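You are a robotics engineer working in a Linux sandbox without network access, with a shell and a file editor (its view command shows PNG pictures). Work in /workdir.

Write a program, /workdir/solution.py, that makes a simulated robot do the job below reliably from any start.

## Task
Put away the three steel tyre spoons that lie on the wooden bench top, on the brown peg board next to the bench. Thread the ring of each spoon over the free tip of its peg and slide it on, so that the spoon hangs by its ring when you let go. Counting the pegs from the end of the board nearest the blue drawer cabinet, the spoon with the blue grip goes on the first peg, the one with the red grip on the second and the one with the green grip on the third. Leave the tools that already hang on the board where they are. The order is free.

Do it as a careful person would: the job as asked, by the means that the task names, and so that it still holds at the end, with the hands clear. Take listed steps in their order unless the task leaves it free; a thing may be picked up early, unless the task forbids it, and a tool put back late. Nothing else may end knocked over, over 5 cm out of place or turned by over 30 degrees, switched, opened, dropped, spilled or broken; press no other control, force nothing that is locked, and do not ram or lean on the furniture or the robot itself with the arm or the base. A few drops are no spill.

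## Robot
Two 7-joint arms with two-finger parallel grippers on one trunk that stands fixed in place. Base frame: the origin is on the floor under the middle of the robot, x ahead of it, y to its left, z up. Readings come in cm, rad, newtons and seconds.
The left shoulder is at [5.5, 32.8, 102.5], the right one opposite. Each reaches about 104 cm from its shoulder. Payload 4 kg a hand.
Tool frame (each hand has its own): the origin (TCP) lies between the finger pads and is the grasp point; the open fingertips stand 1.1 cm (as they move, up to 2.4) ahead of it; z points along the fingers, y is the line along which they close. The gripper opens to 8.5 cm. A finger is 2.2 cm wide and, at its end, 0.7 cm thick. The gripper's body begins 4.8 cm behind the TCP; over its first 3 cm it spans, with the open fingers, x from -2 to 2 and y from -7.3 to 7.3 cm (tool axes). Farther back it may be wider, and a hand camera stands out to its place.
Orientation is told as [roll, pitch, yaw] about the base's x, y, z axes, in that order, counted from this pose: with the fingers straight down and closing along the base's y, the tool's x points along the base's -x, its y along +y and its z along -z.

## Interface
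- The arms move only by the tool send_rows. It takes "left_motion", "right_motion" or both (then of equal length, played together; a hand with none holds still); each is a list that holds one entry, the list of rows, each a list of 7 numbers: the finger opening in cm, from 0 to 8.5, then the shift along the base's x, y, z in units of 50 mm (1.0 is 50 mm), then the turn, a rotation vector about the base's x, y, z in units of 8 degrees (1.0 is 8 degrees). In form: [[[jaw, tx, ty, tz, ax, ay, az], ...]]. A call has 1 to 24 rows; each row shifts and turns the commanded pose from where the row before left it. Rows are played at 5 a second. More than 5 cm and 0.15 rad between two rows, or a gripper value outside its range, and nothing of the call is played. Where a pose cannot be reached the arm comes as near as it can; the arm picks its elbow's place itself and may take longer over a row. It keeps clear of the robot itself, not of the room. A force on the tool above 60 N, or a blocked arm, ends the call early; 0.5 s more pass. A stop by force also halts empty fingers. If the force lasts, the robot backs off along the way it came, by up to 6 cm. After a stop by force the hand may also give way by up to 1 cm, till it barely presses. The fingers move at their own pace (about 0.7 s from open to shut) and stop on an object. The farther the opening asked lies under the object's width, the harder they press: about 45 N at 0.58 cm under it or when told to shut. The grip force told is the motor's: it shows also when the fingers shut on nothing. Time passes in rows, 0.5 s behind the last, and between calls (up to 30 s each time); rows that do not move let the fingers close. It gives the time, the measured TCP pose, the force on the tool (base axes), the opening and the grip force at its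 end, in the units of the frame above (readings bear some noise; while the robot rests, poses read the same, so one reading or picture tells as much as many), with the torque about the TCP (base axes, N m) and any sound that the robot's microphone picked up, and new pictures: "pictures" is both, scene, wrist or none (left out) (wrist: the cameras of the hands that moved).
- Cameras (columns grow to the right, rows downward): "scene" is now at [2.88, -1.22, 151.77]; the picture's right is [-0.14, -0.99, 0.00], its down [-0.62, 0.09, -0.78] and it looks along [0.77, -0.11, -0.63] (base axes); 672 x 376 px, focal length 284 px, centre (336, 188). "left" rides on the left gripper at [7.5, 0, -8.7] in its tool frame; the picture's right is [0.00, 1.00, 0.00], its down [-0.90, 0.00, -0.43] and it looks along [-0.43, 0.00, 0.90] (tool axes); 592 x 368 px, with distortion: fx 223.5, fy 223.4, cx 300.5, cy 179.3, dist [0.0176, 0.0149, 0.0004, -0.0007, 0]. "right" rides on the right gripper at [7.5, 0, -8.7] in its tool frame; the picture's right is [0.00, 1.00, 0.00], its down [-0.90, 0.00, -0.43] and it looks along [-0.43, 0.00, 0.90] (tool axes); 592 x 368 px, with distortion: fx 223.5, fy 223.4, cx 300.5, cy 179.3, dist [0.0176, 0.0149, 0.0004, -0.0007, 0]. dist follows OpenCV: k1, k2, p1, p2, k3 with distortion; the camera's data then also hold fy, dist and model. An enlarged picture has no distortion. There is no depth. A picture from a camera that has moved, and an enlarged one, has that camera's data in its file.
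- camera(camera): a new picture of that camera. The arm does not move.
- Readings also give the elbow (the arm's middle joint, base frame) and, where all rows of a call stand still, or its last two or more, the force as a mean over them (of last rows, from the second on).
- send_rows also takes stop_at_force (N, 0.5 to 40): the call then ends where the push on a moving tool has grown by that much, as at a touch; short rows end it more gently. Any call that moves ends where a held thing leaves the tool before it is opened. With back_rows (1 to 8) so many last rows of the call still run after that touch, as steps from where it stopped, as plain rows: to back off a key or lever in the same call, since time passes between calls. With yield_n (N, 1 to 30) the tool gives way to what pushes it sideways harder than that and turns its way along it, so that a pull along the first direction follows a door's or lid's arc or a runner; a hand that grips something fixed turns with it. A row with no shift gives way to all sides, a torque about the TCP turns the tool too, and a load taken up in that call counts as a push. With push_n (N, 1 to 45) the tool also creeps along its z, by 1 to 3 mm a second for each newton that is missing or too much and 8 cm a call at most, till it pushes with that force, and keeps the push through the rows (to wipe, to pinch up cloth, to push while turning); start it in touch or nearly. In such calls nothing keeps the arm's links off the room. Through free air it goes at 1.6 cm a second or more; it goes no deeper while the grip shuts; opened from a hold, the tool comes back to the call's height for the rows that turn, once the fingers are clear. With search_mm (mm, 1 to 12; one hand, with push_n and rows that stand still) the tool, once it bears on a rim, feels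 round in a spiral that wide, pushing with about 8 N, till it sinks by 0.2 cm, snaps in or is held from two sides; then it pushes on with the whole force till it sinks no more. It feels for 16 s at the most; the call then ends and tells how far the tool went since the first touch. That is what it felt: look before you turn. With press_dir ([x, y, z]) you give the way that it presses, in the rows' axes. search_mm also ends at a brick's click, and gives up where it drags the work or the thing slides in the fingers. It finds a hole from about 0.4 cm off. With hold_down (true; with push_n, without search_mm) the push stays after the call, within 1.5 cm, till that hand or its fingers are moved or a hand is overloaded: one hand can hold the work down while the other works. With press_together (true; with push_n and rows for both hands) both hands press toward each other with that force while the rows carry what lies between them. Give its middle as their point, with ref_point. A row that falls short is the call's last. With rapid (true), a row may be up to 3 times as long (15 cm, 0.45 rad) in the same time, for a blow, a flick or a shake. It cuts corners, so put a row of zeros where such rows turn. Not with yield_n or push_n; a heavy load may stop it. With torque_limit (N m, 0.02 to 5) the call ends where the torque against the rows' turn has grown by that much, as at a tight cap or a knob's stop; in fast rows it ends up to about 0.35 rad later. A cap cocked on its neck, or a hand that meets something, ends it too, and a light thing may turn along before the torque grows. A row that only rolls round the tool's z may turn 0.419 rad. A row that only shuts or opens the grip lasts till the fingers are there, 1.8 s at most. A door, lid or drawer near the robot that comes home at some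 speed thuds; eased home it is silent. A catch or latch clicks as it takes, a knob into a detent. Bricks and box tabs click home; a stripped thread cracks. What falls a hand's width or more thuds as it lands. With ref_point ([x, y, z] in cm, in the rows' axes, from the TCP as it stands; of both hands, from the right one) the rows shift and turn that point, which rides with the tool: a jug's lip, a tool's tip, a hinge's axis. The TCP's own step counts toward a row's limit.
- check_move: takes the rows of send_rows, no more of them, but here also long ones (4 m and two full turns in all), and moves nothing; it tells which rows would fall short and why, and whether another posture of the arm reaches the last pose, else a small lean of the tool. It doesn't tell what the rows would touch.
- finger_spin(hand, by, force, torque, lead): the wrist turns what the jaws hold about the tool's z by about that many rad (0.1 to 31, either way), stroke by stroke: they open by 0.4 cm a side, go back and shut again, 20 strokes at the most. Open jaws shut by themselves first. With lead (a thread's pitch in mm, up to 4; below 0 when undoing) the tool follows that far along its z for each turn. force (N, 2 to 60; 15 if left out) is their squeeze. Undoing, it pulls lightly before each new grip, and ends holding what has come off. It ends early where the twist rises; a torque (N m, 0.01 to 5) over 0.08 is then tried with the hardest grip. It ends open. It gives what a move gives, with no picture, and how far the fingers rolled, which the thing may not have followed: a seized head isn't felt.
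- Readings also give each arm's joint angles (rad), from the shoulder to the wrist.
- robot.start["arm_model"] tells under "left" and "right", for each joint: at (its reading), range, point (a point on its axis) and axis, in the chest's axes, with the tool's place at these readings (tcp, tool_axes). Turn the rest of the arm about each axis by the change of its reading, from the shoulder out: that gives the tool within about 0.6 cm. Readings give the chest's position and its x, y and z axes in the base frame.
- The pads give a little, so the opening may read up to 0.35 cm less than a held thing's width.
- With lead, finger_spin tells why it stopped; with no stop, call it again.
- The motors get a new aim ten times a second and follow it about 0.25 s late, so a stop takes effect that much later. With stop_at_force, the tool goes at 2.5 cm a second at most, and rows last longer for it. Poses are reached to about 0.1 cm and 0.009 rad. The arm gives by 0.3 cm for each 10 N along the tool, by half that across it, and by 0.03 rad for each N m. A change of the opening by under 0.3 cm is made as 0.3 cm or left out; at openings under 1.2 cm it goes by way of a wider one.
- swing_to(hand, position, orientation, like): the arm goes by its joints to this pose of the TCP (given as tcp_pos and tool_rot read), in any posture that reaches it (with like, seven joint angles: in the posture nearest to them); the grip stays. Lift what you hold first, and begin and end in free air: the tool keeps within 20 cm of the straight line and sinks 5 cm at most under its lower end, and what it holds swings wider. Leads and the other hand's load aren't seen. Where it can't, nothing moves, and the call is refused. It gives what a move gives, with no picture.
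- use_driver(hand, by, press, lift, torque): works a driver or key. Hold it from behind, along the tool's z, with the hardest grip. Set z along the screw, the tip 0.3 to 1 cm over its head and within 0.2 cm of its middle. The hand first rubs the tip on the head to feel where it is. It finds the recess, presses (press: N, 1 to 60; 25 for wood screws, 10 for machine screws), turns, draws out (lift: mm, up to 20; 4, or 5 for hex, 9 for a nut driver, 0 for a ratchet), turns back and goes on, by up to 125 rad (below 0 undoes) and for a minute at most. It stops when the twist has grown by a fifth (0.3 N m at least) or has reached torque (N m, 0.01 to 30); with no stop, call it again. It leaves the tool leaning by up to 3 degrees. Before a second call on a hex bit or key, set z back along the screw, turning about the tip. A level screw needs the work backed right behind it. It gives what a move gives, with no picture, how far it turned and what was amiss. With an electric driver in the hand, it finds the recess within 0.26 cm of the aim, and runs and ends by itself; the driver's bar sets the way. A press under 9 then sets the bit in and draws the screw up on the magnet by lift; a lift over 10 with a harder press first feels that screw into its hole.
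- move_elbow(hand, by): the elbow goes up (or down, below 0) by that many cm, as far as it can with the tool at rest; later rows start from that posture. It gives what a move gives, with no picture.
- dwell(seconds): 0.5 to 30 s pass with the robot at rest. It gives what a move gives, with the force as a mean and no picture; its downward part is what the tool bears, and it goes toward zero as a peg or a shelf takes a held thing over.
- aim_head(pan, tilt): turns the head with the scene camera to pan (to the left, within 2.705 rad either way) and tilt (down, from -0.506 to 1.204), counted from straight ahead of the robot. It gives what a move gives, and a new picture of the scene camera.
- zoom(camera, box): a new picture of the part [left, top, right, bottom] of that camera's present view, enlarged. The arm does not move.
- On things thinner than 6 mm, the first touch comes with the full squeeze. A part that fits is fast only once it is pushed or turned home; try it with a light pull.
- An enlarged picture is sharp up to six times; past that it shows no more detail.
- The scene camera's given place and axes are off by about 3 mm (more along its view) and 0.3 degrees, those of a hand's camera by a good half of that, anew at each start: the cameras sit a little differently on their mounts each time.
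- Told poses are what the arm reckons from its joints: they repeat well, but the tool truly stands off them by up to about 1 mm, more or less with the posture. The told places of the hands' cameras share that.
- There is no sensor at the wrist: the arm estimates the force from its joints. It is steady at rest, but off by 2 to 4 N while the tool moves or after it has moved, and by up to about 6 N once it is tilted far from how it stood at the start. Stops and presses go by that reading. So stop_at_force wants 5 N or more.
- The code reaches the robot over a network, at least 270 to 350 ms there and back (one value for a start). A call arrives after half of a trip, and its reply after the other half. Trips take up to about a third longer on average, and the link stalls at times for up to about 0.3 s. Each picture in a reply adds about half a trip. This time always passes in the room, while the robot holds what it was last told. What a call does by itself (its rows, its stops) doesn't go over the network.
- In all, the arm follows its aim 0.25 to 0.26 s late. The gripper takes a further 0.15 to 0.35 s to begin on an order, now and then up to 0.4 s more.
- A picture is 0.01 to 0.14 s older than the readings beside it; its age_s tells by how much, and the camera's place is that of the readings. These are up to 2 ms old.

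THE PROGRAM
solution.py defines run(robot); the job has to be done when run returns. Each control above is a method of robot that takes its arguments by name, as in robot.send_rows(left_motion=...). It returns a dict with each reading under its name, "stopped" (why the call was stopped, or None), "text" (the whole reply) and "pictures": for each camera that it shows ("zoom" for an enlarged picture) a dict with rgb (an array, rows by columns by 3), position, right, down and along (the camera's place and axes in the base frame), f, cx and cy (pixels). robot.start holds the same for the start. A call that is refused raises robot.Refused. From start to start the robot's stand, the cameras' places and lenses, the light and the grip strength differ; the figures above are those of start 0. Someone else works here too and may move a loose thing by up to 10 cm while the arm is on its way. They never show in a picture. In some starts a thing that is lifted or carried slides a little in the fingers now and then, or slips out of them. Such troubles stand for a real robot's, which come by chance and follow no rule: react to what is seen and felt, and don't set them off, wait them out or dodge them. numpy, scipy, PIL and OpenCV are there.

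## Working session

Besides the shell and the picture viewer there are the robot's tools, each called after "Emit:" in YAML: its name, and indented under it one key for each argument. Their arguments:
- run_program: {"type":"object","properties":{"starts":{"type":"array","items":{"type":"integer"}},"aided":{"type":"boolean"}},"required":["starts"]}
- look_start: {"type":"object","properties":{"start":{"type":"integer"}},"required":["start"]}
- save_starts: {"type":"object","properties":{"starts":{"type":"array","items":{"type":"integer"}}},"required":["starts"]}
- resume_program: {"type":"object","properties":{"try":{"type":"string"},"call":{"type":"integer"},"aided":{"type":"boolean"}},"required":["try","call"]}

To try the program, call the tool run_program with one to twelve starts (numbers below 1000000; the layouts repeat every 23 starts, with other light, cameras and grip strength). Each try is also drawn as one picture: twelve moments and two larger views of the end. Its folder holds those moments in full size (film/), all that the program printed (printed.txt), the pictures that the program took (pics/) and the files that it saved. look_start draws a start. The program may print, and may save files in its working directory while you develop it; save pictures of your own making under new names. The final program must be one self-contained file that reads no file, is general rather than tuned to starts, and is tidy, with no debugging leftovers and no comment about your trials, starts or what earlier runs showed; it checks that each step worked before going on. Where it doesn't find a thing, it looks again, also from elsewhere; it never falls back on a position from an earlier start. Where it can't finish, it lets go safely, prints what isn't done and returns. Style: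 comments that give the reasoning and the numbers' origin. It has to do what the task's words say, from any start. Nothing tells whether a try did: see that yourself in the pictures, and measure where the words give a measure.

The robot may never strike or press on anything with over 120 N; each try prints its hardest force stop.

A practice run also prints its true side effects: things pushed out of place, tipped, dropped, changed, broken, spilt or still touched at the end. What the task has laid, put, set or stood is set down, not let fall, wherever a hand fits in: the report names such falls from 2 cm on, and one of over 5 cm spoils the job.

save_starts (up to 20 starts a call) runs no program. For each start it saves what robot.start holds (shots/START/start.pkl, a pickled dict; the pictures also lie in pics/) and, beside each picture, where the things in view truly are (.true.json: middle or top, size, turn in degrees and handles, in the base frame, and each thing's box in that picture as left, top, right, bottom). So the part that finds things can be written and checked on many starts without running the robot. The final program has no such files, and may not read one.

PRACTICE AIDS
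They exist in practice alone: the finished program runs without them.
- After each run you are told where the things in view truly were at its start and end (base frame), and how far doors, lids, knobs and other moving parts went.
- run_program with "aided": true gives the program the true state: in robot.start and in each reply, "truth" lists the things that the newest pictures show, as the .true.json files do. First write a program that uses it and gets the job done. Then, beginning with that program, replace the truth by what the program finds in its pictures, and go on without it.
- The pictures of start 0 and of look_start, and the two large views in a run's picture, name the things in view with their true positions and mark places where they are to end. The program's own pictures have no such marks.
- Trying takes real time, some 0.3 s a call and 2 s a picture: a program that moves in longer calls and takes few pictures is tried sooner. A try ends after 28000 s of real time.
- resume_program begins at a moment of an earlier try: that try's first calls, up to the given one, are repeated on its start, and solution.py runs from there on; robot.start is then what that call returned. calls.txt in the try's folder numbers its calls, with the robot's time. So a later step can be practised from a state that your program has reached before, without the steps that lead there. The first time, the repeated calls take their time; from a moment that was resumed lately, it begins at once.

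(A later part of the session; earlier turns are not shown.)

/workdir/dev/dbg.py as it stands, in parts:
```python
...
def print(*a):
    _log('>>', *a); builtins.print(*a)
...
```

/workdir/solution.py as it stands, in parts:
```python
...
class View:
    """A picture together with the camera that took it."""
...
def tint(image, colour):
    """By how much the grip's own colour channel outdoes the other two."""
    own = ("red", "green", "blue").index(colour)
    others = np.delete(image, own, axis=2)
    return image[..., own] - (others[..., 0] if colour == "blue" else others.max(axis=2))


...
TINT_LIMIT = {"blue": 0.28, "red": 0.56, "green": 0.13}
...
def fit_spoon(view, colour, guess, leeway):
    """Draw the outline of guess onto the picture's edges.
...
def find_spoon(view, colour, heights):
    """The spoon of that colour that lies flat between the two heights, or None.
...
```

Emit:
resume_program:
  try: "021_start12345"
  call: 151

```text
start 12345: the program ran to its end; ended at 334 s after 26 calls; force stops 2, the hardest at 82 N; side effects: tyre spoon3 is still touched; picture: runs/022_start12345/film.png
truly, at the start (base frame, cm): kart tyre spoon middle [33.0, 1.9, 86.5], turned 0.0 degrees; third peg top [80.9, -54.1, 138.3], turned -90.0 degrees; kart tyre spoon middle [40.9, 22.0, 86.5], turned 90.0 degrees; second peg top [80.9, -45.5, 138.3], turned -90.0 degrees; kart tyre spoon middle [48.6, -3.0, 86.5], turned 90.0 degrees; first peg top [80.9, -36.9, 138.3], turned -90.0 degrees; shop rag middle [40.8, 40.2, 86.1], its own corners [[50.7, 29.8, 86.1], [51.3, 49.5, 86.1], [31.4, 50.2, 86.1], [30.8, 30.5, 86.1]], 100% lying open; green valve cap drawer middle [75.3, 31.5, 114.5], slid to 0.0 (shut 0.0, open 14.0); snap-in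 stem drawer middle [75.3, 31.5, 106.0], slid to 0.0 (shut 0.0, open 14.0); black valve cap drawer middle [75.3, 45.0, 114.5], slid to 0.0 (shut 0.0, open 14.0); seventy millimetre extension drawer middle [75.3, 45.0, 106.0], slid to -0.0 (shut 0.0, open 14.0); black bolt drawer middle [75.3, 31.5, 97.5], slid to 0.0 (shut 0.0, open 14.0); silver valve cap drawer middle [75.3, 18.0, 114.5], slid to 0.0 (shut 0.0, open 14.0); clamp-in stem drawer middle [75.3, 18.0, 106.0], slid to 0.0 (shut 0.0, open 14.0); chrome bolt drawer middle [75.3, 45.0, 97.5], slid to 0.0 (shut 0.0, open 14.0); spare stud drawer middle [75.3, 18.0, 97.5], slid to 0.0 (shut 0.0, open 14.0)
truly, at the end (base frame, cm): kart tyre spoon middle [43.2, 7.5, 101.6], turned 137.0 degrees; third peg top [80.9, -54.1, 138.3], turned -90.0 degrees; kart tyre spoon middle [81.0, -45.5, 127.1], turned 90.0 degrees; second peg top [80.9, -45.5, 138.3], turned -90.0 degrees; kart tyre spoon middle [81.1, -36.9, 125.9], turned 90.0 degrees; first peg top [80.9, -36.9, 138.3], turned -90.0 degrees; clamp-in stem drawer middle [75.3, 18.0, 106.0], slid to 0.0 (shut 0.0, open 14.0); chrome nut drawer middle [75.3, 4.5, 106.0], slid to 0.0 (shut 0.0, open 14.0); silver valve cap drawer middle [75.3, 18.0, 114.5], slid to 0.0 (shut 0.0, open 14.0); thirty millimetre extension drawer middle [75.3, 4.5, 114.5], slid to 0.0 (shut 0.0, open 14.0); air plug middle [74.9, 5.5, 96.9], turned -91.0 degrees; spare stud drawer middle [75.3, 18.0, 97.5], slid to 0.0 (shut 0.0, open 14.0); air plug drawer middle [75.3, 4.5, 97.5], slid to 0.0 (shut 0.0, open 14.0); shop rag middle [40.8, 40.2, 86.1], its own corners [[50.7, 29.8, 86.1], [51.3, 49.5, 86.1], [31.4, 50.2, 86.1], [30.8, 30.5, 86.1]], 100% lying open; repair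 patch middle [72.3, 18.6, 87.3], turned -84.0 degrees; repair patch middle [72.8, 4.9, 87.3], turned -88.0 degrees
truly, parts that move: green valve cap drawer slides from 0 (shut) to 140 (open) mm: 0 at the start, 0 to 0 on the way, 0 at the end; snap-in stem drawer slides from 0 (shut) to 140 (open) mm: 0 at the start, 0 to 0 on the way, 0 at the end; black valve cap drawer slides from 0 (shut) to 140 (open) mm: 0 at the start, 0 to 0 on the way, 0 at the end; seventy millimetre extension drawer slides from 0 (shut) to 140 (open) mm: -0 at the start, -0 to -0 on the way, -0 at the end; black bolt drawer slides from 0 (shut) to 140 (open) mm: 0 at the start, 0 to 0 on the way, 0 at the end; silver valve cap drawer slides from 0 (shut) to 140 (open) mm: 0 at the start, 0 to 0 on the way, 0 at the end; clamp-in stem drawer slides from 0 (shut) to 140 (open) mm: 0 at the start, 0 to 0 on the way, 0 at the end; chrome bolt drawer slides from 0 (shut) to 140 (open) mm: 0 at the start, 0 to 0 on the way, 0 at the end
['stopped', 'text', 'time', 'left_tcp_pos', 'left_tool_rot', 'left_contact_force', 'left_torque', 'left_opening', 'left_grip_force', 'left_joint angles', 'left_elbow', 'right_tcp_pos', 'right_tool_rot', 'right_contact_force', 'right_torque', 'right_opening', 'right_grip_force', 'right_joint angles', 'right_elbow', "right joints allow a turn about the tool's z of", 'chest position', 'chest axes', 'head pan, tilt', 'pictures', 'arm_model']
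at [ 44.67   9.91 123.63] 1.7135034365881763 3.11 20
[ 44.62  10.   118.91] 1.71 3.64 None
[ 44.73  10.06 118.14] 1.42 0.0 None
[ 44.71  10.   117.04] 1.19 0.0 stopped in row 2 (right hand): the held thing left the tool; the commanded pose is now the measured one
[ 44.72  10.01 112.98] 0.97 0.0 None
[ 44.42   9.94 110.38] 0.72 0.0 None
[ 45.09  10.78 109.82] 0.58 0.0 stopped in row 2 (right hand): the force on the tool passed its limit at 70 N (the readings are from after the stop); the commanded pose is now the measured one
[ 44.97  10.8  108.58] 0.37 0.0 None
[ 45.51  11.36 108.37] 0.31 0.0 stopped in row 2 (right hand): the force on the tool passed its limit at 82 N (the readings are from after the stop); the commanded pose is now the measured one
```

```bash
cd /workdir; cp dev/final_candidate.py solution.py; ls runs/022_start12345/pics | grep png | tr '\n' ' '; grep -v "^>>" runs/022_start12345/log.txt | cut -c1-110 | head -12; python3 - <<'EOF'
import cv2,numpy as np,glob
d='runs/022_start12345/pics/'
r=sorted(glob.glob(d+'*_right.png'))[-9:][:4]; s=sorted(glob.glob(d+'*_scene.png'))[-9:][:4]
print(r,s)
top=np.hstack([cv2.imread(f)[20:368,126:474] for f in r])
bot=np.hstack([cv2.resize(cv2.imread(f)[0:330,170:500],(348,348)) for f in s])
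cv2.imwrite('/tmp/a.png',np.vstack([top,bot]))
EOF
```

```text
185_scene.png 186_right.png 188_right.png 189_scene.png 191_right.png 192_scene.png 194_right.png 195_scene.png 197_right.png 198_scene.png 200_right.png 201_scene.png 203_right.png 204_scene.png 206_right.png 207_scene.png 209_right.png 210_scene.png 1 aim_head r 312.7 [44.65, 9.93, 123.7] F [-4.5, 2.7, -4.4] w 3.11 24.4 q [ 1.58  0.23  0.88  2.31  0.1  -1.04
2 camera r 312.7 [44.65, 9.93, 123.7] F [-4.5, 2.7, -4.4] w 3.11 24.4 q [ 1.58  0.23  0.88  2.31  0.1  -1.04 -
3 send_rows r 314.8 [44.62, 10.0, 118.91] F [-3.4, 1.0, -0.4] w 3.64 1.6 q [ 1.51  0.39  0.86  2.38  0.1  -1.2
4 camera r 314.8 [44.62, 10.0, 118.91] F [-3.4, 1.0, -0.4] w 3.64 1.6 q [ 1.51  0.39  0.86  2.38  0.1  -1.24 -
5 camera r 314.8 [44.62, 10.0, 118.91] F [-3.4, 1.0, -0.4] w 3.64 1.6 q [ 1.51  0.39  0.86  2.38  0.1  -1.24 -
6 send_rows r 317.4 [44.73, 10.06, 118.14] F [-4.0, 0.9, 6.3] w 0.0 28.0 q [ 1.63  0.12  0.88  2.24  0.15 -0.6
7 camera r 317.4 [44.73, 10.06, 118.14] F [-4.0, 0.9, 6.3] w 0.0 28.0 q [ 1.63  0.12  0.88  2.24  0.15 -0.6  -
8 camera r 317.4 [44.73, 10.06, 118.14] F [-4.0, 0.9, 6.3] w 0.0 28.0 q [ 1.63  0.12  0.88  2.24  0.15 -0.6  -
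9 send_rows r 321.6 [44.71, 10.0, 117.04] F [-3.0, 0.5, -1.3] w 0.0 26.8 q [ 1.12  0.04  0.3   2.06  0.07 -0.1
10 camera r 321.6 [44.71, 10.0, 117.04] F [-3.0, 0.5, -1.3] w 0.0 26.8 q [ 1.12  0.04  0.3   2.06  0.07 -0.15 
11 camera r 321.6 [44.71, 10.0, 117.04] F [-3.0, 0.5, -1.3] w 0.0 26.8 q [ 1.12  0.04  0.3   2.06  0.07 -0.15 
12 send_rows r 324.0 [44.72, 10.01, 112.98] F [-3.1, 0.3, -0.3] w 0.0 27.0 q [ 0.75  0.1  -0.1   1.92  0.13  0
['runs/022_start12345/pics/186_right.png', 'runs/022_start12345/pics/188_right.png', 'runs/022_start12345/pics/191_right.png', 'runs/022_start12345/pics/194_right.png'] ['runs/022_start12345/pics/185_scene.png', 'runs/022_start12345/pics/189_scene.png', 'runs/022_start12345/pics/192_scene.png', 'runs/022_start12345/pics/195_scene.png']
```

View /tmp/a.png

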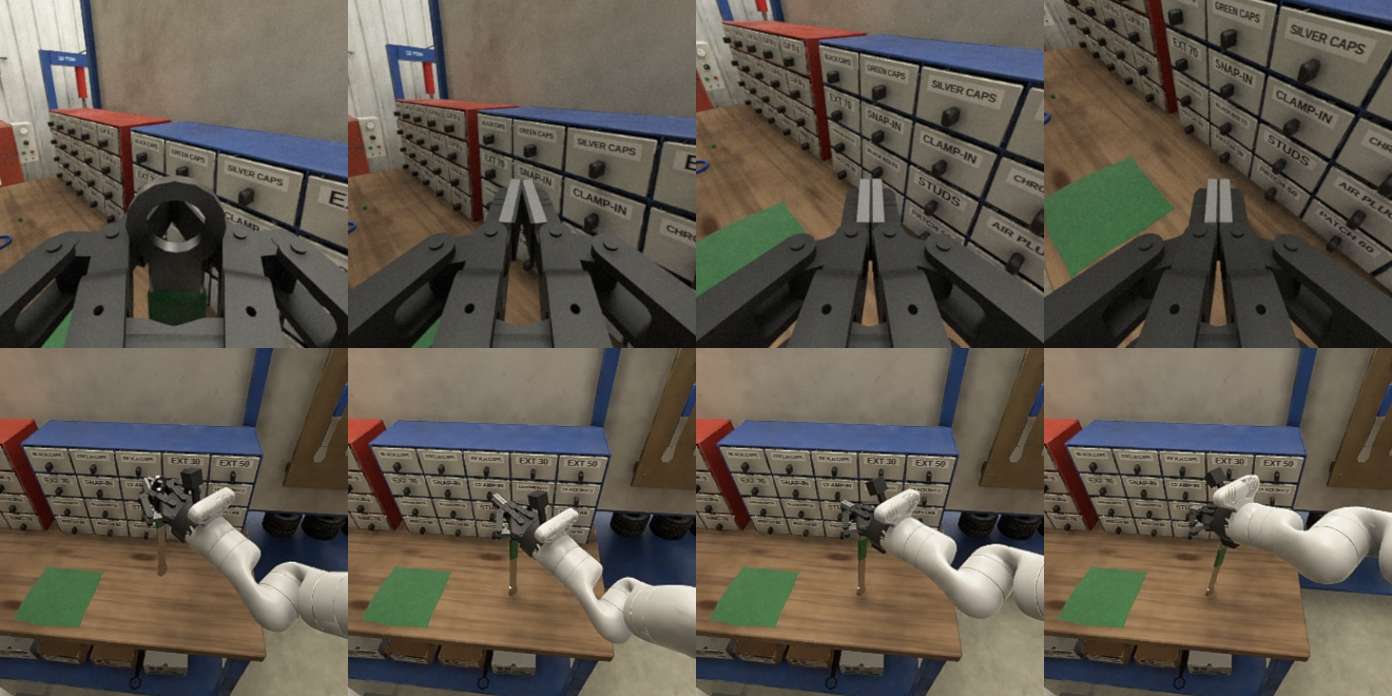

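```bash
cd /workdir
python3 - <<'EOF'
import glob,re
for d in sorted(glob.glob('runs/01[457]_*')+glob.glob('runs/020_*')):
    L=open(d+'/log.txt').read().split('\n')
    for i,l in enumerate(L):
        if l.startswith('>>') and ('show' in l and ('fingers' in l or 'pads' in l) or 'slid too far' in l):
            out=[]
            for x in L[i:]:
                m=re.match(r'(\d+) send_rows r [\d.]+ \[(.*?)\] F \[.*?\] w ([\d.]+)',x)
                if m:
                    if float(m[3])>4: break
                    out.append('%.0f:%s'%(float(m[2].split(',')[2]),m[3]))
                if 'locate' in x: break
            nx=[x for x in L[i:] if 'locate' in x][0]
            print(d[5:],l[3:8],' '.join(out),'->',re.findall(r'\[(.*?)\]',nx)[1:2])
EOF
```

```text
015_start13 blue  111:2.41 92:2.41 89:2.41 88:2.41 -> ['44.71, 14.66, 86.52']
015_start14 red s 132:2.37 118:2.37 92:2.37 89:2.37 88:2.37 -> ['48.39, 10.38, 86.37']
015_start15 red s 104:2.24 92:2.24 89:2.24 88:2.24 -> ['48.61,  9.57, 86.39']
015_start15 blue  132:2.39 121:2.39 92:2.39 89:2.39 88:2.39 -> ['48.5 ,  9.78, 86.39']
015_start3 green 132:2.35 121:2.35 93:2.35 89:2.35 88:2.35 -> ['48.99,  8.84, 86.66']
015_start3 green 132:2.35 121:2.35 92:2.35 89:2.35 88:2.35 -> ['49.05,  8.93, 86.65']
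015_start4 blue  111:2.42 92:2.42 89:2.42 88:2.42 -> ['43.33, 14.4 , 86.29']
015_start4 green 132:2.22 124:2.22 92:2.22 89:2.22 88:2.22 -> ['44.35, 15.3 , 86.57']
017_start11 blue  112:2.44 92:2.44 89:2.44 88:2.44 -> ['46.56, 12.7 , 86.36']
017_start11 green 92:2.44 89:2.44 88:2.44 -> ['46.51, 11.92, 86.71']
017_start11 green 92:2.24 89:2.24 88:2.24 -> ['45.79, 12.55, 86.73']
017_start13 blue  112:2.28 92:2.31 89:2.31 88:2.31 -> ['42.99, 15.95, 86.49']
017_start13 blue  132:2.28 121:2.24 92:2.28 89:2.28 88:2.28 -> ['42.79, 16.21, 86.48']
017_start13 green 132:2.31 124:2.31 93:2.24 89:2.24 88:2.24 -> ['42.32, 16.67, 86.8 ']
017_start14 blue  132:2.31 121:2.31 92:2.31 89:2.31 88:2.31 -> ['46.53, 11.64, 86.36']
017_start14 blue  112:2.24 92:2.24 89:2.24 88:2.24 -> ['46.66, 12.13, 86.35']
017_start14 green 92:2.24 89:2.24 88:2.24 -> ['46.69, 12.16, 86.7 ']
017_start14 green 132:2.31 124:3.07 92:3.12 89:3.12 88:3.12 -> ['46.28, 11.71, 86.68']
017_start16 green 132:2.27 124:2.32 92:2.32 89:2.32 88:2.32 -> ['41.51, 16.13, 86.61']
017_start4 blue  112:2.42 92:2.42 89:2.42 88:2.42 -> ['41.86, 16.28, 86.29']
017_start4 blue  132:2.26 121:2.26 92:2.22 89:2.22 88:2.22 -> ['41.32, 15.91, 86.28']
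017_start4 blue  132:2.38 121:3.12 92:3.12 89:3.12 88:3.12 88:3.98 -> ['40.85, 15.71, 86.28']
017_start4 blue  132:2.22 121:2.22 92:2.22 89:2.22 88:2.22 -> ['41.35, 16.14, 86.29']
017_start4 blue  110:2.38 92:2.38 89:2.38 88:2.38 -> ['42.11, 16.35, 86.29']
017_start4 green 92:2.22 89:2.22 88:2.22 -> ['40.98, 16.16, 86.61']
017_start8 red s 110:2.32 93:2.32 89:2.32 88:2.32 -> ['47.77, 11.65, 86.43']
017_start8 blue  132:2.32 121:2.32 92:2.32 89:2.32 88:2.32 -> ['47.13, 12.3 , 86.42']
017_start8 blue  132:2.28 121:2.28 92:2.28 89:2.28 88:2.28 -> ['47.26, 11.67, 86.42']
017_start8 green 132:2.28 124:2.36 93:2.28 89:2.32 88:2.32 -> ['47.37, 11.49, 86.77']
020_start41 blue  112:2.32 92:2.36 89:2.36 88:2.36 -> ['41.49, 15.32, 86.36']
020_start57 blue  132:2.32 121:2.32 92:2.32 89:2.32 88:2.27 -> ['46.42, 12.06, 86.32']
020_start63 green 132:2.39 124:2.39 92:2.39 89:2.39 88:2.24 -> ['47.62, 11.95, 86.77']
```

```bash
cd /workdir; ls runs/021_start5126/pics | grep png | sed -n 38,75p | tr '\n' ' '; echo; awk '{print $1,$2,$4}' runs/021_start9058/calls.txt | sed -n 112,142p | tr '\n' ';'
```

```text
106_right.png 109_scene.png 110_zoom.png 114_right.png 116_right.png 121_right.png 131_scene.png 132_zoom.png 134_right.png 136_scene.png 137_zoom.png 139_right.png 141_scene.png 142_zoom.png 144_right.png 146_scene.png 147_zoom.png 149_right.png 151_scene.png 152_zoom.png 154_right.png 156_scene.png 157_zoom.png 159_right.png 161_scene.png 162_zoom.png 164_right.png 166_scene.png 167_zoom.png 169_right.png 171_scene.png 172_zoom.png 174_right.png 176_right.png 181_right.png 192_scene.png 193_zoom.png 195_right.png 
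112 242.9 send_rows;113 244.4 send_rows;114 246.0 send_rows;115 247.6 send_rows;116 249.0 send_rows;117 250.5 send_rows;118 252.1 send_rows;119 253.6 send_rows;120 255.2 send_rows;121 268.1 swing_to;122 269.4 aim_head;123 269.9 zoom;124 271.6 send_rows;125 275.8 send_rows;126 277.8 send_rows;127 284.0 send_rows;128 287.8 send_rows;129 290.6 send_rows;130 292.8 send_rows;131 294.7 send_rows;132 299.1 send_rows;133 300.4 aim_head;134 300.9 zoom;135 305.6 send_rows;136 305.9 camera;137 311.7 send_rows;138 312.0 camera;139 313.6 send_rows;140 316.7 send_rows;141 317.9 send_rows;142 318.3 camera;
```

```bash
cd /workdir
cat > /tmp/t5.py <<'EOF'
import sys,json,cv2,numpy as np
sys.path.insert(0,'/workdir')
import solution as S
d='runs/021_start5126/pics/'
def V(n):
    j=json.load(open(d+n+'.json')); j['rgb']=cv2.imread(d+n+'.png')[...,::-1].copy(); return S.View(j)
for n in (134,139,144,149,154,159,164,169,174):
    v=V(f'{n}_right'); g=S.find_spoon(v,'blue',(82.5,90.5))
    out=None
    if g is not None:
        sp,sh=S.fit_spoon(v,'blue',g,np.array([2,2,2.1,.01,.01,.2])); out=(g.ring.round(1),sp.ring.round(1),{k:round(x,2) for k,x in sh.items()})
    print(n,out)
v=V('134_right'); m=(S.tint(v.log,'blue')>S.TINT_LIMIT['blue']).astype(np.uint8)*255
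cv2.imwrite('/tmp/a.png',np.hstack([cv2.imread(d+'134_right.png'),np.dstack([m]*3)]))
EOF
python3 /tmp/t5.py; awk '{print $1,$2,$4}' runs/021_start9058/calls.txt | sed -n 102,112p | tr '\n' ';'
```

```text
134 None
139 None
144 None
149 None
154 None
159 None
164 None
169 None
174 (array([58.5, 29.8, 82.5]), array([59. , 29.9, 86.3]), {'side': np.float64(1.0), 'end': np.float64(1.0), 'ring': np.float64(0.0)})
102 216.6 send_rows;103 217.0 camera;104 219.2 send_rows;105 220.8 send_rows;106 225.9 send_rows;107 230.5 send_rows;108 232.5 send_rows;109 238.3 send_rows;110 239.9 send_rows;111 241.4 send_rows;112 242.9 send_rows;
```

View /tmp/a.png

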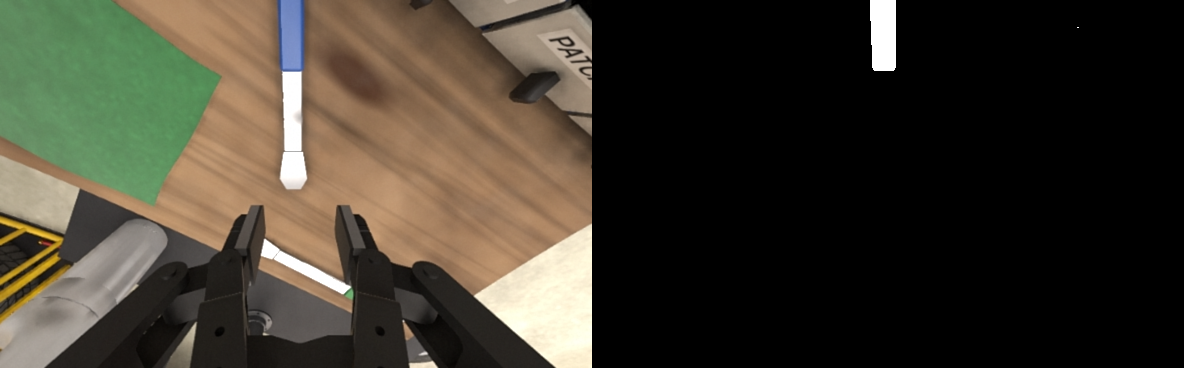

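```bash
cd /workdir && md5sum solution.py dev/final_candidate.py && wc -l dev/p1.py dev/p2.py && cat dev/p1.py
```

```text
3ab0df1a53d1976f992aea4cda1fd3ea  solution.py
3ab0df1a53d1976f992aea4cda1fd3ea  dev/final_candidate.py
  481 dev/p1.py
  647 dev/p2.py
 1128 total
"""Hang the three tyre spoons that lie on the bench on the first three pegs of the board.

The head camera finds a spoon and the right hand takes it from above by its coloured grip, with the
ring right in front of the hand's camera. Low over the bench the hand tips forward until the spoon is
upright; then it carries it to the board and threads it. That one camera measures both ring and peg,
so its mounting error cancels.

Every step is checked. After a setback (a spoon was moved, has slid or has slipped out) whatever is
still held is laid back on the bench, and the spoon is looked for and taken afresh. The left hand only
brings over spoons that the right one can't take where they lie.

Lengths are in cm, angles in rad and forces in N.
"""
import itertools
from collections import namedtuple
from contextlib import suppress

import cv2
import numpy as np
from scipy import ndimage
from scipy.optimize import least_squares
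from scipy.spatial.transform import Rotation

UP = np.array([0.0, 0.0, 1.0])

# Place of each spoon in the row of pegs, as the task gives it.
PEG_OF = {"blue": 0, "red": 1, "green": 2}

# The spoons' measures, read off close pictures of the hand camera. Only their lengths differ.
HOLE_RADIUS, RING_RADIUS, STEEL_HALF = 1.07, 1.8, 0.25
GRIP_FROM, GRIP_TO = 3.05, 10.85        # the grip's two ends, counted from the ring's middle
GRIP_WIDTH, GRIP_HALF = 2.4, 0.5        # its width and half its thickness
SHAFT_WIDTH = 1.9
BLADE_END = {"blue": 24.5, "red": 22.0, "green": 29.5}      # also from the ring's middle

# The pegs' measures, found likewise: a level rod whose last centimetre is bent upward.
PEG_RADIUS, PEG_LENGTH, TIP_RISE, TIP_RUN = 0.3, 9.0, 0.5, 1.0
FLANGE_RADIUS = 0.9
KNOB_DEPTH = 3.5                        # the drawers' knobs stand out so far over the cabinets' foot

# The hand. With the jaws narrowed the fingertips stand 2.2 ahead of the TCP, and 0.2 more when shut
# on a grip. Lifted that much off the bench before they shut, they hold a spoon's middle 1.9 ahead.
NARROW, WIDE = 4.2, 8.5
TIPS_AHEAD, TIPS_LIFT, PAD_AHEAD = 2.2, 0.2, 1.9
# Its outline seen along the fingers (tool x, y): camera, wrist housing, narrowed fingers, wrist.
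HAND_OUTLINE = np.array([[x, side * y, 0.0] for x, y in ((10, 2), (8.5, 4.6), (2, 5.3), (-2, 5.3), (-4.7, 2))
                         for side in (-1, 1)])
# How far from the ring to take hold, best first. Up to 9.7 the pads lie wholly on the grip and the
# camera, 7.5 from the TCP, sees the hole. Farther down the shaft will do to move a spoon on the bench.
HOLDS_TO_HANG = (8.2, 8.9, 9.6)
HOLDS_TO_SHIFT = (9.6, 12.2, 13.6, 15.0, 16.4)
MOST_TILT = np.radians(25)              # tipped further in the fingers, a spoon brings the camera too near the peg
# Fingers that carry an upright spoon point up by this much, so that it slides into the hand if it
# slides at all. The longest blade then still passes the board at 3 when the ring is over the tip.
LEAN = np.radians(8)
MOST_CREEP = 0.45                       # toward the fingertips: half of what the pads cover of a grip

# Stations in the free air, set by the robot's own build: before each shoulder for a hand that points
# down, and higher up for the right hand when it is level. The joint angles are those of a posture
# that has the elbow up and outward, and the wrist joints near the middle of their ranges.
HOME = {"right": np.array([40.0, -38.0, 115.0]), "left": np.array([26.0, 52.0, 115.0])}
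POSTURE = {"right": [-0.09, 0.07, 0.07, 1.45, 0.0, 1.62, 0.16], "left": [-0.6, 0.05, 0.0, 1.55, 0.0, 1.55, 0.6]}
FRONT = np.array([50.0, -40.0, 132.0])
# The head looks ahead first, then to the left and right by about a third of its field of view.
PANS = (0.1, 0.6, -0.4)

# A spoon's pose: the ring's middle, and axes (columns) toward the ring, across, and into its face.
# These are the axes of a tool that holds the spoon squarely.
Spoon = namedtuple("Spoon", "ring axes")
# A tool's pose; with axes None it stays turned as it is.
Pose = namedtuple("Pose", "tcp axes")
# A peg: the middle of the tip's end face, and the level direction from there to the board.
Peg = namedtuple("Peg", "tip inward")
# The cabinets' foot: the level direction square to it, and its distance that way from the origin.
Cabinets = namedtuple("Cabinets", "toward distance")


# ------------------------------------------------------------------------------------- geometry

def unit(vector):
    return vector / np.linalg.norm(vector, axis=-1, keepdims=True)


def wrap(angle):
    return (angle + np.pi) % (2 * np.pi) - np.pi


def heading_of(vector):
    return np.arctan2(vector[1], vector[0])


def level(heading):
    return np.array([np.cos(heading), np.sin(heading), 0.0])


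def frame(x_axis, z_axis):
    return np.column_stack([x_axis, np.cross(z_axis, x_axis), z_axis])


def flat(heading):
    """Axes of a tool that points down, or of a lying spoon, with camera or ring toward heading."""
    return frame(level(heading), -UP)


def pitched(heading, pitch):
    """Axes of such a tool after it has been tipped toward heading, with the camera rising."""
    return flat(heading) @ turn([0, pitch, 0])


def upright(inward):
    """Axes of a tool that points along inward, or of a hanging spoon, with camera or ring on top."""
    return frame(UP, inward)


def turn(rotation_vector):
    return Rotation.from_rotvec(rotation_vector).as_matrix()


def pitch_of(axes):
    return np.arctan2(axes[2, 0], -axes[2, 2])


def crossing(rays):
    """The point nearest to all (origin, direction) rays."""
    across = [np.eye(3) - np.outer(way, way) for _, way in rays]
    return np.linalg.lstsq(sum(across), sum(a @ eye for a, (eye, _) in zip(across, rays)), rcond=None)[0]


class View:
    """A picture together with the camera that took it."""

    def __init__(self, picture):
        self.rgb = cv2.GaussianBlur(picture["rgb"].astype(np.float32), (0, 0), 0.7)
        # Ratios of colours don't change with the light's strength; the 10 calms the grain in shadows.
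        self.log = np.log(self.rgb + 10)
        # About 0 on steel, and -0.4 to -0.7 on wood, on the board and on coloured things.
        self.greyness = self.log.min(axis=2) - self.log.max(axis=2)
        self.eye = np.array(picture["position"], float)
        self.axes = np.array([picture[name] for name in ("right", "down", "along")], float)
        self.focal = np.array([picture["f"], picture.get("fy", picture["f"])], float)
        self.centre = np.array([picture["cx"], picture["cy"]], float)
        self.dist = np.array(picture.get("dist", np.zeros(5)), float)

    def _distort(self, point):
        k1, k2, p1, p2, k3 = self.dist
        x, y = point[..., 0], point[..., 1]
        r2 = x * x + y * y
        gain = 1 + r2 * (k1 + r2 * (k2 + r2 * k3))
        return np.stack([x * gain + 2 * p1 * x * y + p2 * (r2 + 2 * x * x),
                         y * gain + p1 * (r2 + 2 * y * y) + 2 * p2 * x * y], axis=-1)

    def depth(self, points):
        return (points - self.eye) @ self.axes[2]

    def pixels(self, points):
        local = (points - self.eye) @ self.axes.T
        return self._distort(local[..., :2] / np.maximum(local[..., 2:], 1e-3)) * self.focal + self.centre

    def rays(self, pixels):
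        seen = (np.asarray(pixels, float) - self.centre) / self.focal
        point = seen
        for _ in range(8):
            point = point + seen - self._distort(point)
        return unit(point @ self.axes[:2] + self.axes[2])

    def on_level(self, pixels, height):
        """Where the rays through these pixels meet the level plane of that height."""
        rays = self.rays(pixels)
        return self.eye + rays * (height - self.eye[2]) / np.minimum(rays[..., 2:], -1e-3)

    def sample(self, image, points):
        """The values of a one-channel image where the points show; NaN outside the picture."""
        pixels = self.pixels(points)
        return ndimage.map_coordinates(image, [pixels[..., 1], pixels[..., 0]], order=1, cval=np.nan)


# --------------------------------------------------------------------------------------- spoons

def tint(image, colour):
    """By how much the grip's own colour channel outdoes the other two."""
    own = ("red", "green", "blue").index(colour)
    others = np.delete(image, own, axis=2)
    return image[..., own] - (others[..., 0] if colour == "blue" else others.max(axis=2))


# Log tints midway between a grip (blue 0.5 and more, red 0.75, green 0.25) and whatever comes
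# nearest to it (steel 0.05, wood 0.35 for red).
TINT_LIMIT = {"blue": 0.28, "red": 0.56, "green": 0.13}


def outline():
    """Points on a spoon's visible edges in its own axes, their outward normals, and their part."""
    edges = []
    for along in np.linspace(GRIP_FROM + 0.4, GRIP_TO - 0.4, 12):
        edges += [([-along, side * GRIP_WIDTH / 2, -0.25], [0, side, 0], "side") for side in (-1, 1)]
    for across in np.linspace(-0.7, 0.7, 8):
        edges.append(([-GRIP_FROM, across, -STEEL_HALF], [1, 0, 0], "end"))
        edges.append(([-GRIP_TO, across, -STEEL_HALF], [-1, 0, 0], "end"))
    for angle in np.linspace(-np.pi, np.pi, 20, endpoint=False):
        radial = level(angle)
        edges.append((HOLE_RADIUS * radial - STEEL_HALF * UP, radial, "ring"))
        if abs(angle) < 2.3:            # beyond that the neck joins the ring
            edges.append((RING_RADIUS * radial - STEEL_HALF * UP, radial, "ring"))
    return tuple(np.array(column) for column in zip(*edges))


EDGE_POINTS, EDGE_NORMALS, EDGE_PARTS = outline()


def edge_offsets(view, colour, spoon, reach):
    """How far along its normal each outline point is from the best edge in reach (NaN: none)."""
    steps = np.linspace(-reach, reach, 25)
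    probes = spoon.ring + (EDGE_POINTS[:, None] + steps[:, None] * EDGE_NORMALS[:, None]) @ spoon.axes.T
    # The grip's edge is a fall of its tint. Steel mirrors the room, so its edge is any change.
    grip = view.sample(tint(view.rgb, colour), probes)
    steel = np.stack([view.sample(view.rgb[..., channel], probes) for channel in range(3)], axis=-1)
    change = np.where((EDGE_PARTS == "ring")[:, None], np.linalg.norm(np.diff(steel, axis=1), axis=2),
                      -np.diff(grip, axis=1))
    change = np.clip(np.nan_to_num(change), 0, None)
    middles = (steps[1:] + steps[:-1]) / 2
    peak = np.argmax(change * np.exp(-0.5 * (middles / reach) ** 2), axis=1)
    strength = change[np.arange(len(peak)), peak]
    weight = change ** 2 * (np.abs(np.arange(len(middles)) - peak[:, None]) <= 2) + 1e-9
    offsets = weight @ middles / weight.sum(axis=1)
    # An edge is to be steeper than 3 grey levels a pixel, which the cameras' grain doesn't reach.
    stride = np.linalg.norm(view.pixels(probes[:, 13]) - view.pixels(probes[:, 12]), axis=1)
    return np.where((strength > 3 * stride) & (peak > 0) & (peak < len(middles) - 1), offsets, np.nan)


def fit_spoon(view, colour, guess, leeway):
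    """Draw the outline of guess onto the picture's edges.

    leeway holds how far the guess may be off: three shifts and three turns in the spoon's axes,
    about the grip's middle. Returns the pose, and the share of each part's points that lie on an edge.
    """
    pivot = np.array([-(GRIP_FROM + GRIP_TO) / 2, 0, 0])

    def pose(change):
        axes = guess.axes @ turn(change[3:])
        return Spoon(guess.ring + guess.axes @ (pivot + change[:3]) - axes @ pivot, axes)

    def shown(spoon, points):
        return view.pixels(spoon.ring + points @ spoon.axes.T)

    change = np.zeros(6)
    # The last reach stays under half the ring's width (0.73), so its two edges aren't mixed up.
    for reach in (0.8, 0.5, 0.3, 0.3):
        spoon = pose(change)
        offsets = edge_offsets(view, colour, spoon, reach)
        used = np.isfinite(offsets) & ((EDGE_PARTS != "ring") | (reach < 0.4))
        if used.sum() < 6:
            break
        points, normals = EDGE_POINTS[used], EDGE_NORMALS[used]
        found = shown(spoon, points + offsets[used, None] * normals)
        tangent = unit(shown(spoon, points + 0.1 * np.cross(UP, normals)) - shown(spoon, points))
        across = tangent[:, ::-1] * [1, -1]
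        for _ in range(3):
            # Points that stay over about a pixel off belong to something else, and lose their say.
            def misses(delta):
                return np.sum((shown(pose(delta), points) - found) * across, axis=1)
            weight = 1 / np.hypot(1, misses(change) / (8 * reach ** 2 + 0.3))
            change = least_squares(lambda delta: np.r_[weight * misses(delta), delta / leeway], change).x
    spoon = pose(change)
    close = max(0.15, view.depth(spoon.ring) / view.focal[0])
    on_edge = np.abs(edge_offsets(view, colour, spoon, 2 * close)) < close
    # Points outside the picture don't count against it, as long as half of a part is left.
    inside = np.isfinite(view.sample(view.rgb[..., 0], spoon.ring + EDGE_POINTS @ spoon.axes.T))
    return spoon, {part: on_edge[EDGE_PARTS == part].mean() / max(inside[EDGE_PARTS == part].mean(), 0.5)
                   for part in ("side", "end", "ring")}


def steel_contrast(view, spoon):
    """How much greyer ring and shaft are than the ground in and beside them; for one ring or many."""
    circle = np.array([level(angle) for angle in np.linspace(0, 2 * np.pi, 12, endpoint=False)])
    shaft = np.array([[-along, 0, 0] for along in np.linspace(GRIP_TO + 1, GRIP_TO + 8, 12)])
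    beside = np.array([0, 2.2, 0])

    def mean(points):
        values = view.sample(view.greyness, spoon.ring[..., None, :] + points @ spoon.axes.T)
        return np.ma.masked_invalid(values).mean(axis=-1)

    ring = mean(circle * (HOLE_RADIUS + RING_RADIUS) / 2) - mean(circle * HOLE_RADIUS / 3)
    return np.ma.filled(ring, 0) + np.ma.filled(mean(shaft) - mean(np.vstack([shaft + beside, shaft - beside])), 0)


def find_spoon(view, colour, heights):
    """The spoon of that colour that lies flat between the two heights, or None.

    Laid back onto a level plane, its grip is a filled oblong of known proportions whose size tells
    how far down it is. The rag, the cabinets and the other coloured things fail these tests.
    """
    mask = (tint(view.log, colour) > TINT_LIMIT[colour]).astype(np.uint8)
    mask = cv2.morphologyEx(mask, cv2.MORPH_CLOSE, np.ones((3, 3), np.uint8))
    middle_height = np.mean(heights) + GRIP_HALF
    best, best_contrast = None, 0.15    # a spoon gives 0.3 to 0.9, bare wood about 0
    for contour in cv2.findContours(mask, cv2.RETR_EXTERNAL, cv2.CHAIN_APPROX_NONE)[0]:
        if len(contour) < 20:
            continue
        points = view.on_level(contour[:, 0], middle_height)[:, :2].astype(np.float32)
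        centre, (length, width), degrees = cv2.minAreaRect(points)
        if length < width:
            length, width, degrees = width, length, degrees + 90
        if not 2.2 * width < length < 5.5 * width or cv2.contourArea(points) < 0.65 * length * width:
            continue
        middle = view.eye + (np.r_[centre, middle_height] - view.eye) * (GRIP_TO - GRIP_FROM) / length
        # The size is good to about a tenth of the distance.
        height = np.clip(middle[2], *heights)
        if abs(height - middle[2]) > 0.15 * (view.eye[2] - height):
            continue
        middle = view.on_level(view.pixels(middle), height + STEEL_HALF) - STEEL_HALF * UP
        for heading in np.radians([degrees, degrees + 180]):
            spoon = Spoon(middle + level(heading) * (GRIP_FROM + GRIP_TO) / 2, flat(heading))
            contrast = steel_contrast(view, spoon)
            if contrast > best_contrast:
                best, best_contrast = spoon, contrast
    if best is None and colour == "green" and np.ptp(heights) < 10:
        return spoon_on_rag(view, np.mean(heights))
    return best


def spoon_on_rag(view, height):
    """The green spoon where it has come to lie on the rag, which is as green as its grip; or None.

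    Every green place is tried as the grip's middle, in all directions, for steel at both its ends.
    """
    green = tint(view.log, "green") - TINT_LIMIT["green"]
    places = view.on_level(np.argwhere(green > 0)[:, ::-1], height + STEEL_HALF)
    # Steps of 0.5 and of 4 degrees miss the ring by less than its width.
    places = np.unique(np.round(2 * places) / 2 * [1, 1, 0], axis=0) + height * UP
    half = (GRIP_TO - GRIP_FROM) / 2 - 0.7
    best, best_contrast = None, 0.3
    for heading in np.radians(np.arange(0, 360, 4)):
        along = view.sample(green, places[:, None] + np.outer([-half, half], level(heading)) + STEEL_HALF * UP)
        rings = places[(along > 0).all(axis=1)] + level(heading) * (GRIP_FROM + GRIP_TO) / 2
        contrasts = steel_contrast(view, Spoon(rings, flat(heading)))
        if contrasts.max(initial=0) > best_contrast:
            best, best_contrast = Spoon(rings[contrasts.argmax()], flat(heading)), contrasts.max()
    return best


def held_spoon(view, colour, tcp, axes):
    """The spoon between the fingers of the tool at (tcp, axes), or None if it doesn't show there.

    The pads leave it two freedoms: to slide lengthwise and to tip about the closing line. Both
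    are searched for the pose that has the grip's colour just inside its ends and none just outside.
    """
    own = np.clip(tint(view.log, colour) / TINT_LIMIT[colour], 0, 2)
    margins = np.array([0.15, 0.4, 0.9])
    along = np.r_[GRIP_FROM + margins, GRIP_TO - margins, GRIP_FROM - margins, GRIP_TO + margins]
    sign = np.repeat([1, -1], 6)
    pads = tcp + axes[:, 2] * PAD_AHEAD
    distances = np.arange(2.5, 15.0, 0.15)
    best, best_score = None, 0.0
    for tilt in np.radians(np.arange(-20, 61, 2)):
        tipped = axes @ turn([0, tilt, 0])
        points = pads + (distances[:, None] - along)[..., None] * tipped[:, 0] - STEEL_HALF * tipped[:, 2]
        scores = np.nan_to_num(view.sample(own, points)) @ sign
        if scores.max() > best_score:
            best, best_score = Spoon(pads + distances[scores.argmax()] * tipped[:, 0], tipped), scores.max()
    if best is None:
        return None
    spoon, shares = fit_spoon(view, colour, best, np.array([0.5, 0.3, 0.3, 0.02, 0.15, 0.04]))
    return spoon if shares["side"] > 0.5 and shares["end"] > 0.4 else None


def find_cabinets(view, middle):
    """The foot of the drawer cabinets, where the wood about the spoons' middle ends; or None."""
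    # A map of the bench top in cells of 0.5, with its rows running away from the robot.
    cells = middle[:2] + np.moveaxis(np.mgrid[-30:55:0.5, -35:35:0.5], 0, -1)
    points = np.concatenate([cells, np.full_like(cells[..., :1], middle[2] - GRIP_HALF)], axis=-1)
    blueness = view.sample(view.log[..., 2] - view.log[..., 0], points)
    redness = view.sample(view.log[..., 0] - view.log[..., 1], points)
    near = np.linalg.norm(cells - middle[:2], axis=-1) < 12
    blueness -= np.nanmedian(blueness[near])
    redness -= np.nanmedian(redness[near])
    # Drawer fronts and floor are 0.25 or more bluer than the wood; knots are up to 0.3 redder.
    wood = ndimage.binary_opening((blueness < 0.14) & (redness > -0.1) & (redness < 0.35))
    labels, _ = ndimage.label(wood)
    bench = wood & (labels == np.argmax(np.bincount(labels[near & wood], minlength=1)))
    far = np.array([cells[np.flatnonzero(bench[:, column])[-1], column]
                    for column in np.flatnonzero((bench.sum(axis=0) > 20) & ~bench[-2])])
    if len(far) < 40:                   # under 20 cm of edge gives no direction to speak of
        return None
    # Medians pass over the columns where something hides the wood, as long as these are the fewer.
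    half = len(far) // 2
    spans = far[half:2 * half] - far[:half]
    toward = unit(np.array([1.0, -np.median(spans[:, 0] / spans[:, 1]), 0.0]))
    distances = far @ toward[:2]
    distance = np.median(distances)
    return Cabinets(toward, distance) if np.median(np.abs(distances - distance)) < 1.5 else None


# ----------------------------------------------------------------------------------------- pegs

def steel_on_board(view):
    """How much bluer each pixel is than the brown about it, and the mask of brown surroundings.

    A peg's rod mirrors the board and hardly shows, but its end face and its flange are grey.
    """
    blueness = view.log[..., 2] - view.log[..., 0]
    ground = cv2.medianBlur(np.clip(100 * blueness + 150, 0, 255).astype(np.uint8), 41) / 100 - 1.5
    brown = ground < -0.37              # the board gives -0.45 to -0.75, the wall above -0.3
    return (np.clip(blueness - ground, 0, None) * brown).astype(np.float32), brown


def round_spots(steel, radius):
    """Middles of the round spots of about that radius (pixels), strongest first."""
    size = max(1.3, 0.7 * radius)
    xx, yy, xy = (-size ** 2 * ndimage.gaussian_filter(steel, size, order=order)
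                  for order in ((0, 2), (2, 0), (1, 1)))
    # The lesser of the two curvatures is high on a spot and nil along a rod or an edge.
    roundness = (xx + yy) / 2 - np.hypot((xx - yy) / 2, xy)
    rows, columns = np.nonzero((roundness == ndimage.maximum_filter(roundness, 5)) & (roundness > 0.025))
    spots = []
    for index in np.argsort(-roundness[rows, columns])[:40]:
        row, column = rows[index], columns[index]
        patch = roundness[max(row - 2, 0):row + 3, max(column - 2, 0):column + 3]
        if patch.shape == (5, 5):
            down, right = ndimage.center_of_mass(np.clip(patch - 0.5 * patch[2, 2], 0, None))
            spots.append([column + right - 2, row + down - 2])
    return np.array(spots).reshape(-1, 2)


def shared_spots(views, spots):
    """The points in space at which at least three views show a spot."""
    found = []
    for first, second in itertools.combinations(range(len(views)), 2):
        for rays in itertools.product(views[first].rays(spots[first]), views[second].rays(spots[second])):
            normal = np.cross(*rays)
            gap = (views[first].eye - views[second].eye) @ normal
            if np.linalg.norm(normal) < 0.1 or abs(gap) > 0.2 * np.linalg.norm(normal):
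                continue
            point = crossing([(views[first].eye, rays[0]), (views[second].eye, rays[1])])
            sightings = []
            for view, pixels in zip(views, spots):
                misses = np.linalg.norm(pixels - view.pixels(point), axis=1)
                if len(misses) and misses.min() < 2 and 5 < view.depth(point) < 80:
                    sightings.append((view.eye, view.rays(pixels[misses.argmin()])))
            if len(sightings) >= 3:
                found.append((len(sightings), crossing(sightings)))
    points = []
    for _, point in sorted(found, key=lambda entry: -entry[0]):
        if all(np.linalg.norm(point - other) > 1.5 for other in points):
            points.append(point)
    return points


def find_pegs(views, distance, bench):
    """The row of pegs seen from about that distance, counted from the bench with the cabinets on it.

    Also tells whether the row begins where the board does, so that no first peg can be missing.
    """
    steel, brown = zip(*(steel_on_board(view) for view in views))
    scale = views[0].focal[0] / distance
    blurred = [ndimage.gaussian_filter(image, 0.4 * FLANGE_RADIUS * scale) for image in steel]
    looking = heading_of(views[0].axes[2])
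    ways = np.array([level(looking + change) for change in np.radians(np.arange(-40, 41, 2))])
    pegs = []
    for tip in shared_spots(views, [round_spots(image, PEG_RADIUS * scale) for image in steel]):
        # Screws and glints make spots too, but only a tip has a flange one peg's length behind it.
        flanges = tip + PEG_LENGTH * ways - TIP_RISE * UP
        seen = np.sort([np.nan_to_num(view.sample(image, flanges)) for view, image in zip(views, blurred)], axis=0)
        if seen[1].max() > 0.08:
            pegs.append(Peg(tip, ways[seen[1].argmax()]))

    def in_line_with(peg):
        return [other.tip for other in pegs if abs(other.tip[2] - peg.tip[2]) < 0.5
                and other.inward @ peg.inward > 0.98
                and abs((other.tip - peg.tip) @ peg.inward) < 0.5 + 0.1 * np.linalg.norm(other.tip - peg.tip)]

    tips = sorted(max(map(in_line_with, pegs), key=len, default=[]), key=lambda tip: np.linalg.norm(tip - bench))
    if len(tips) < 2:
        return [], False
    # The board stands square to the pegs, so the row of tips gives their direction more finely.
    onward = level(heading_of(tips[-1] - tips[0]))
    inward = np.cross(UP, onward) * np.sign(np.cross(UP, onward) @ level(looking))
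    spacing = np.linalg.norm(np.diff(tips, axis=0), axis=1).min()
    before = tips[0] + PEG_LENGTH * inward - spacing * onward - np.outer([1, 2, 3], UP)
    board_before = np.array([view.sample(mask.astype(float), before) for view, mask in zip(views, brown)])
    begins = np.sum(board_before < 0.5) > 2 * np.sum(board_before >= 0.5)
    return [Peg(tip, inward) for tip in tips], bool(begins)
```

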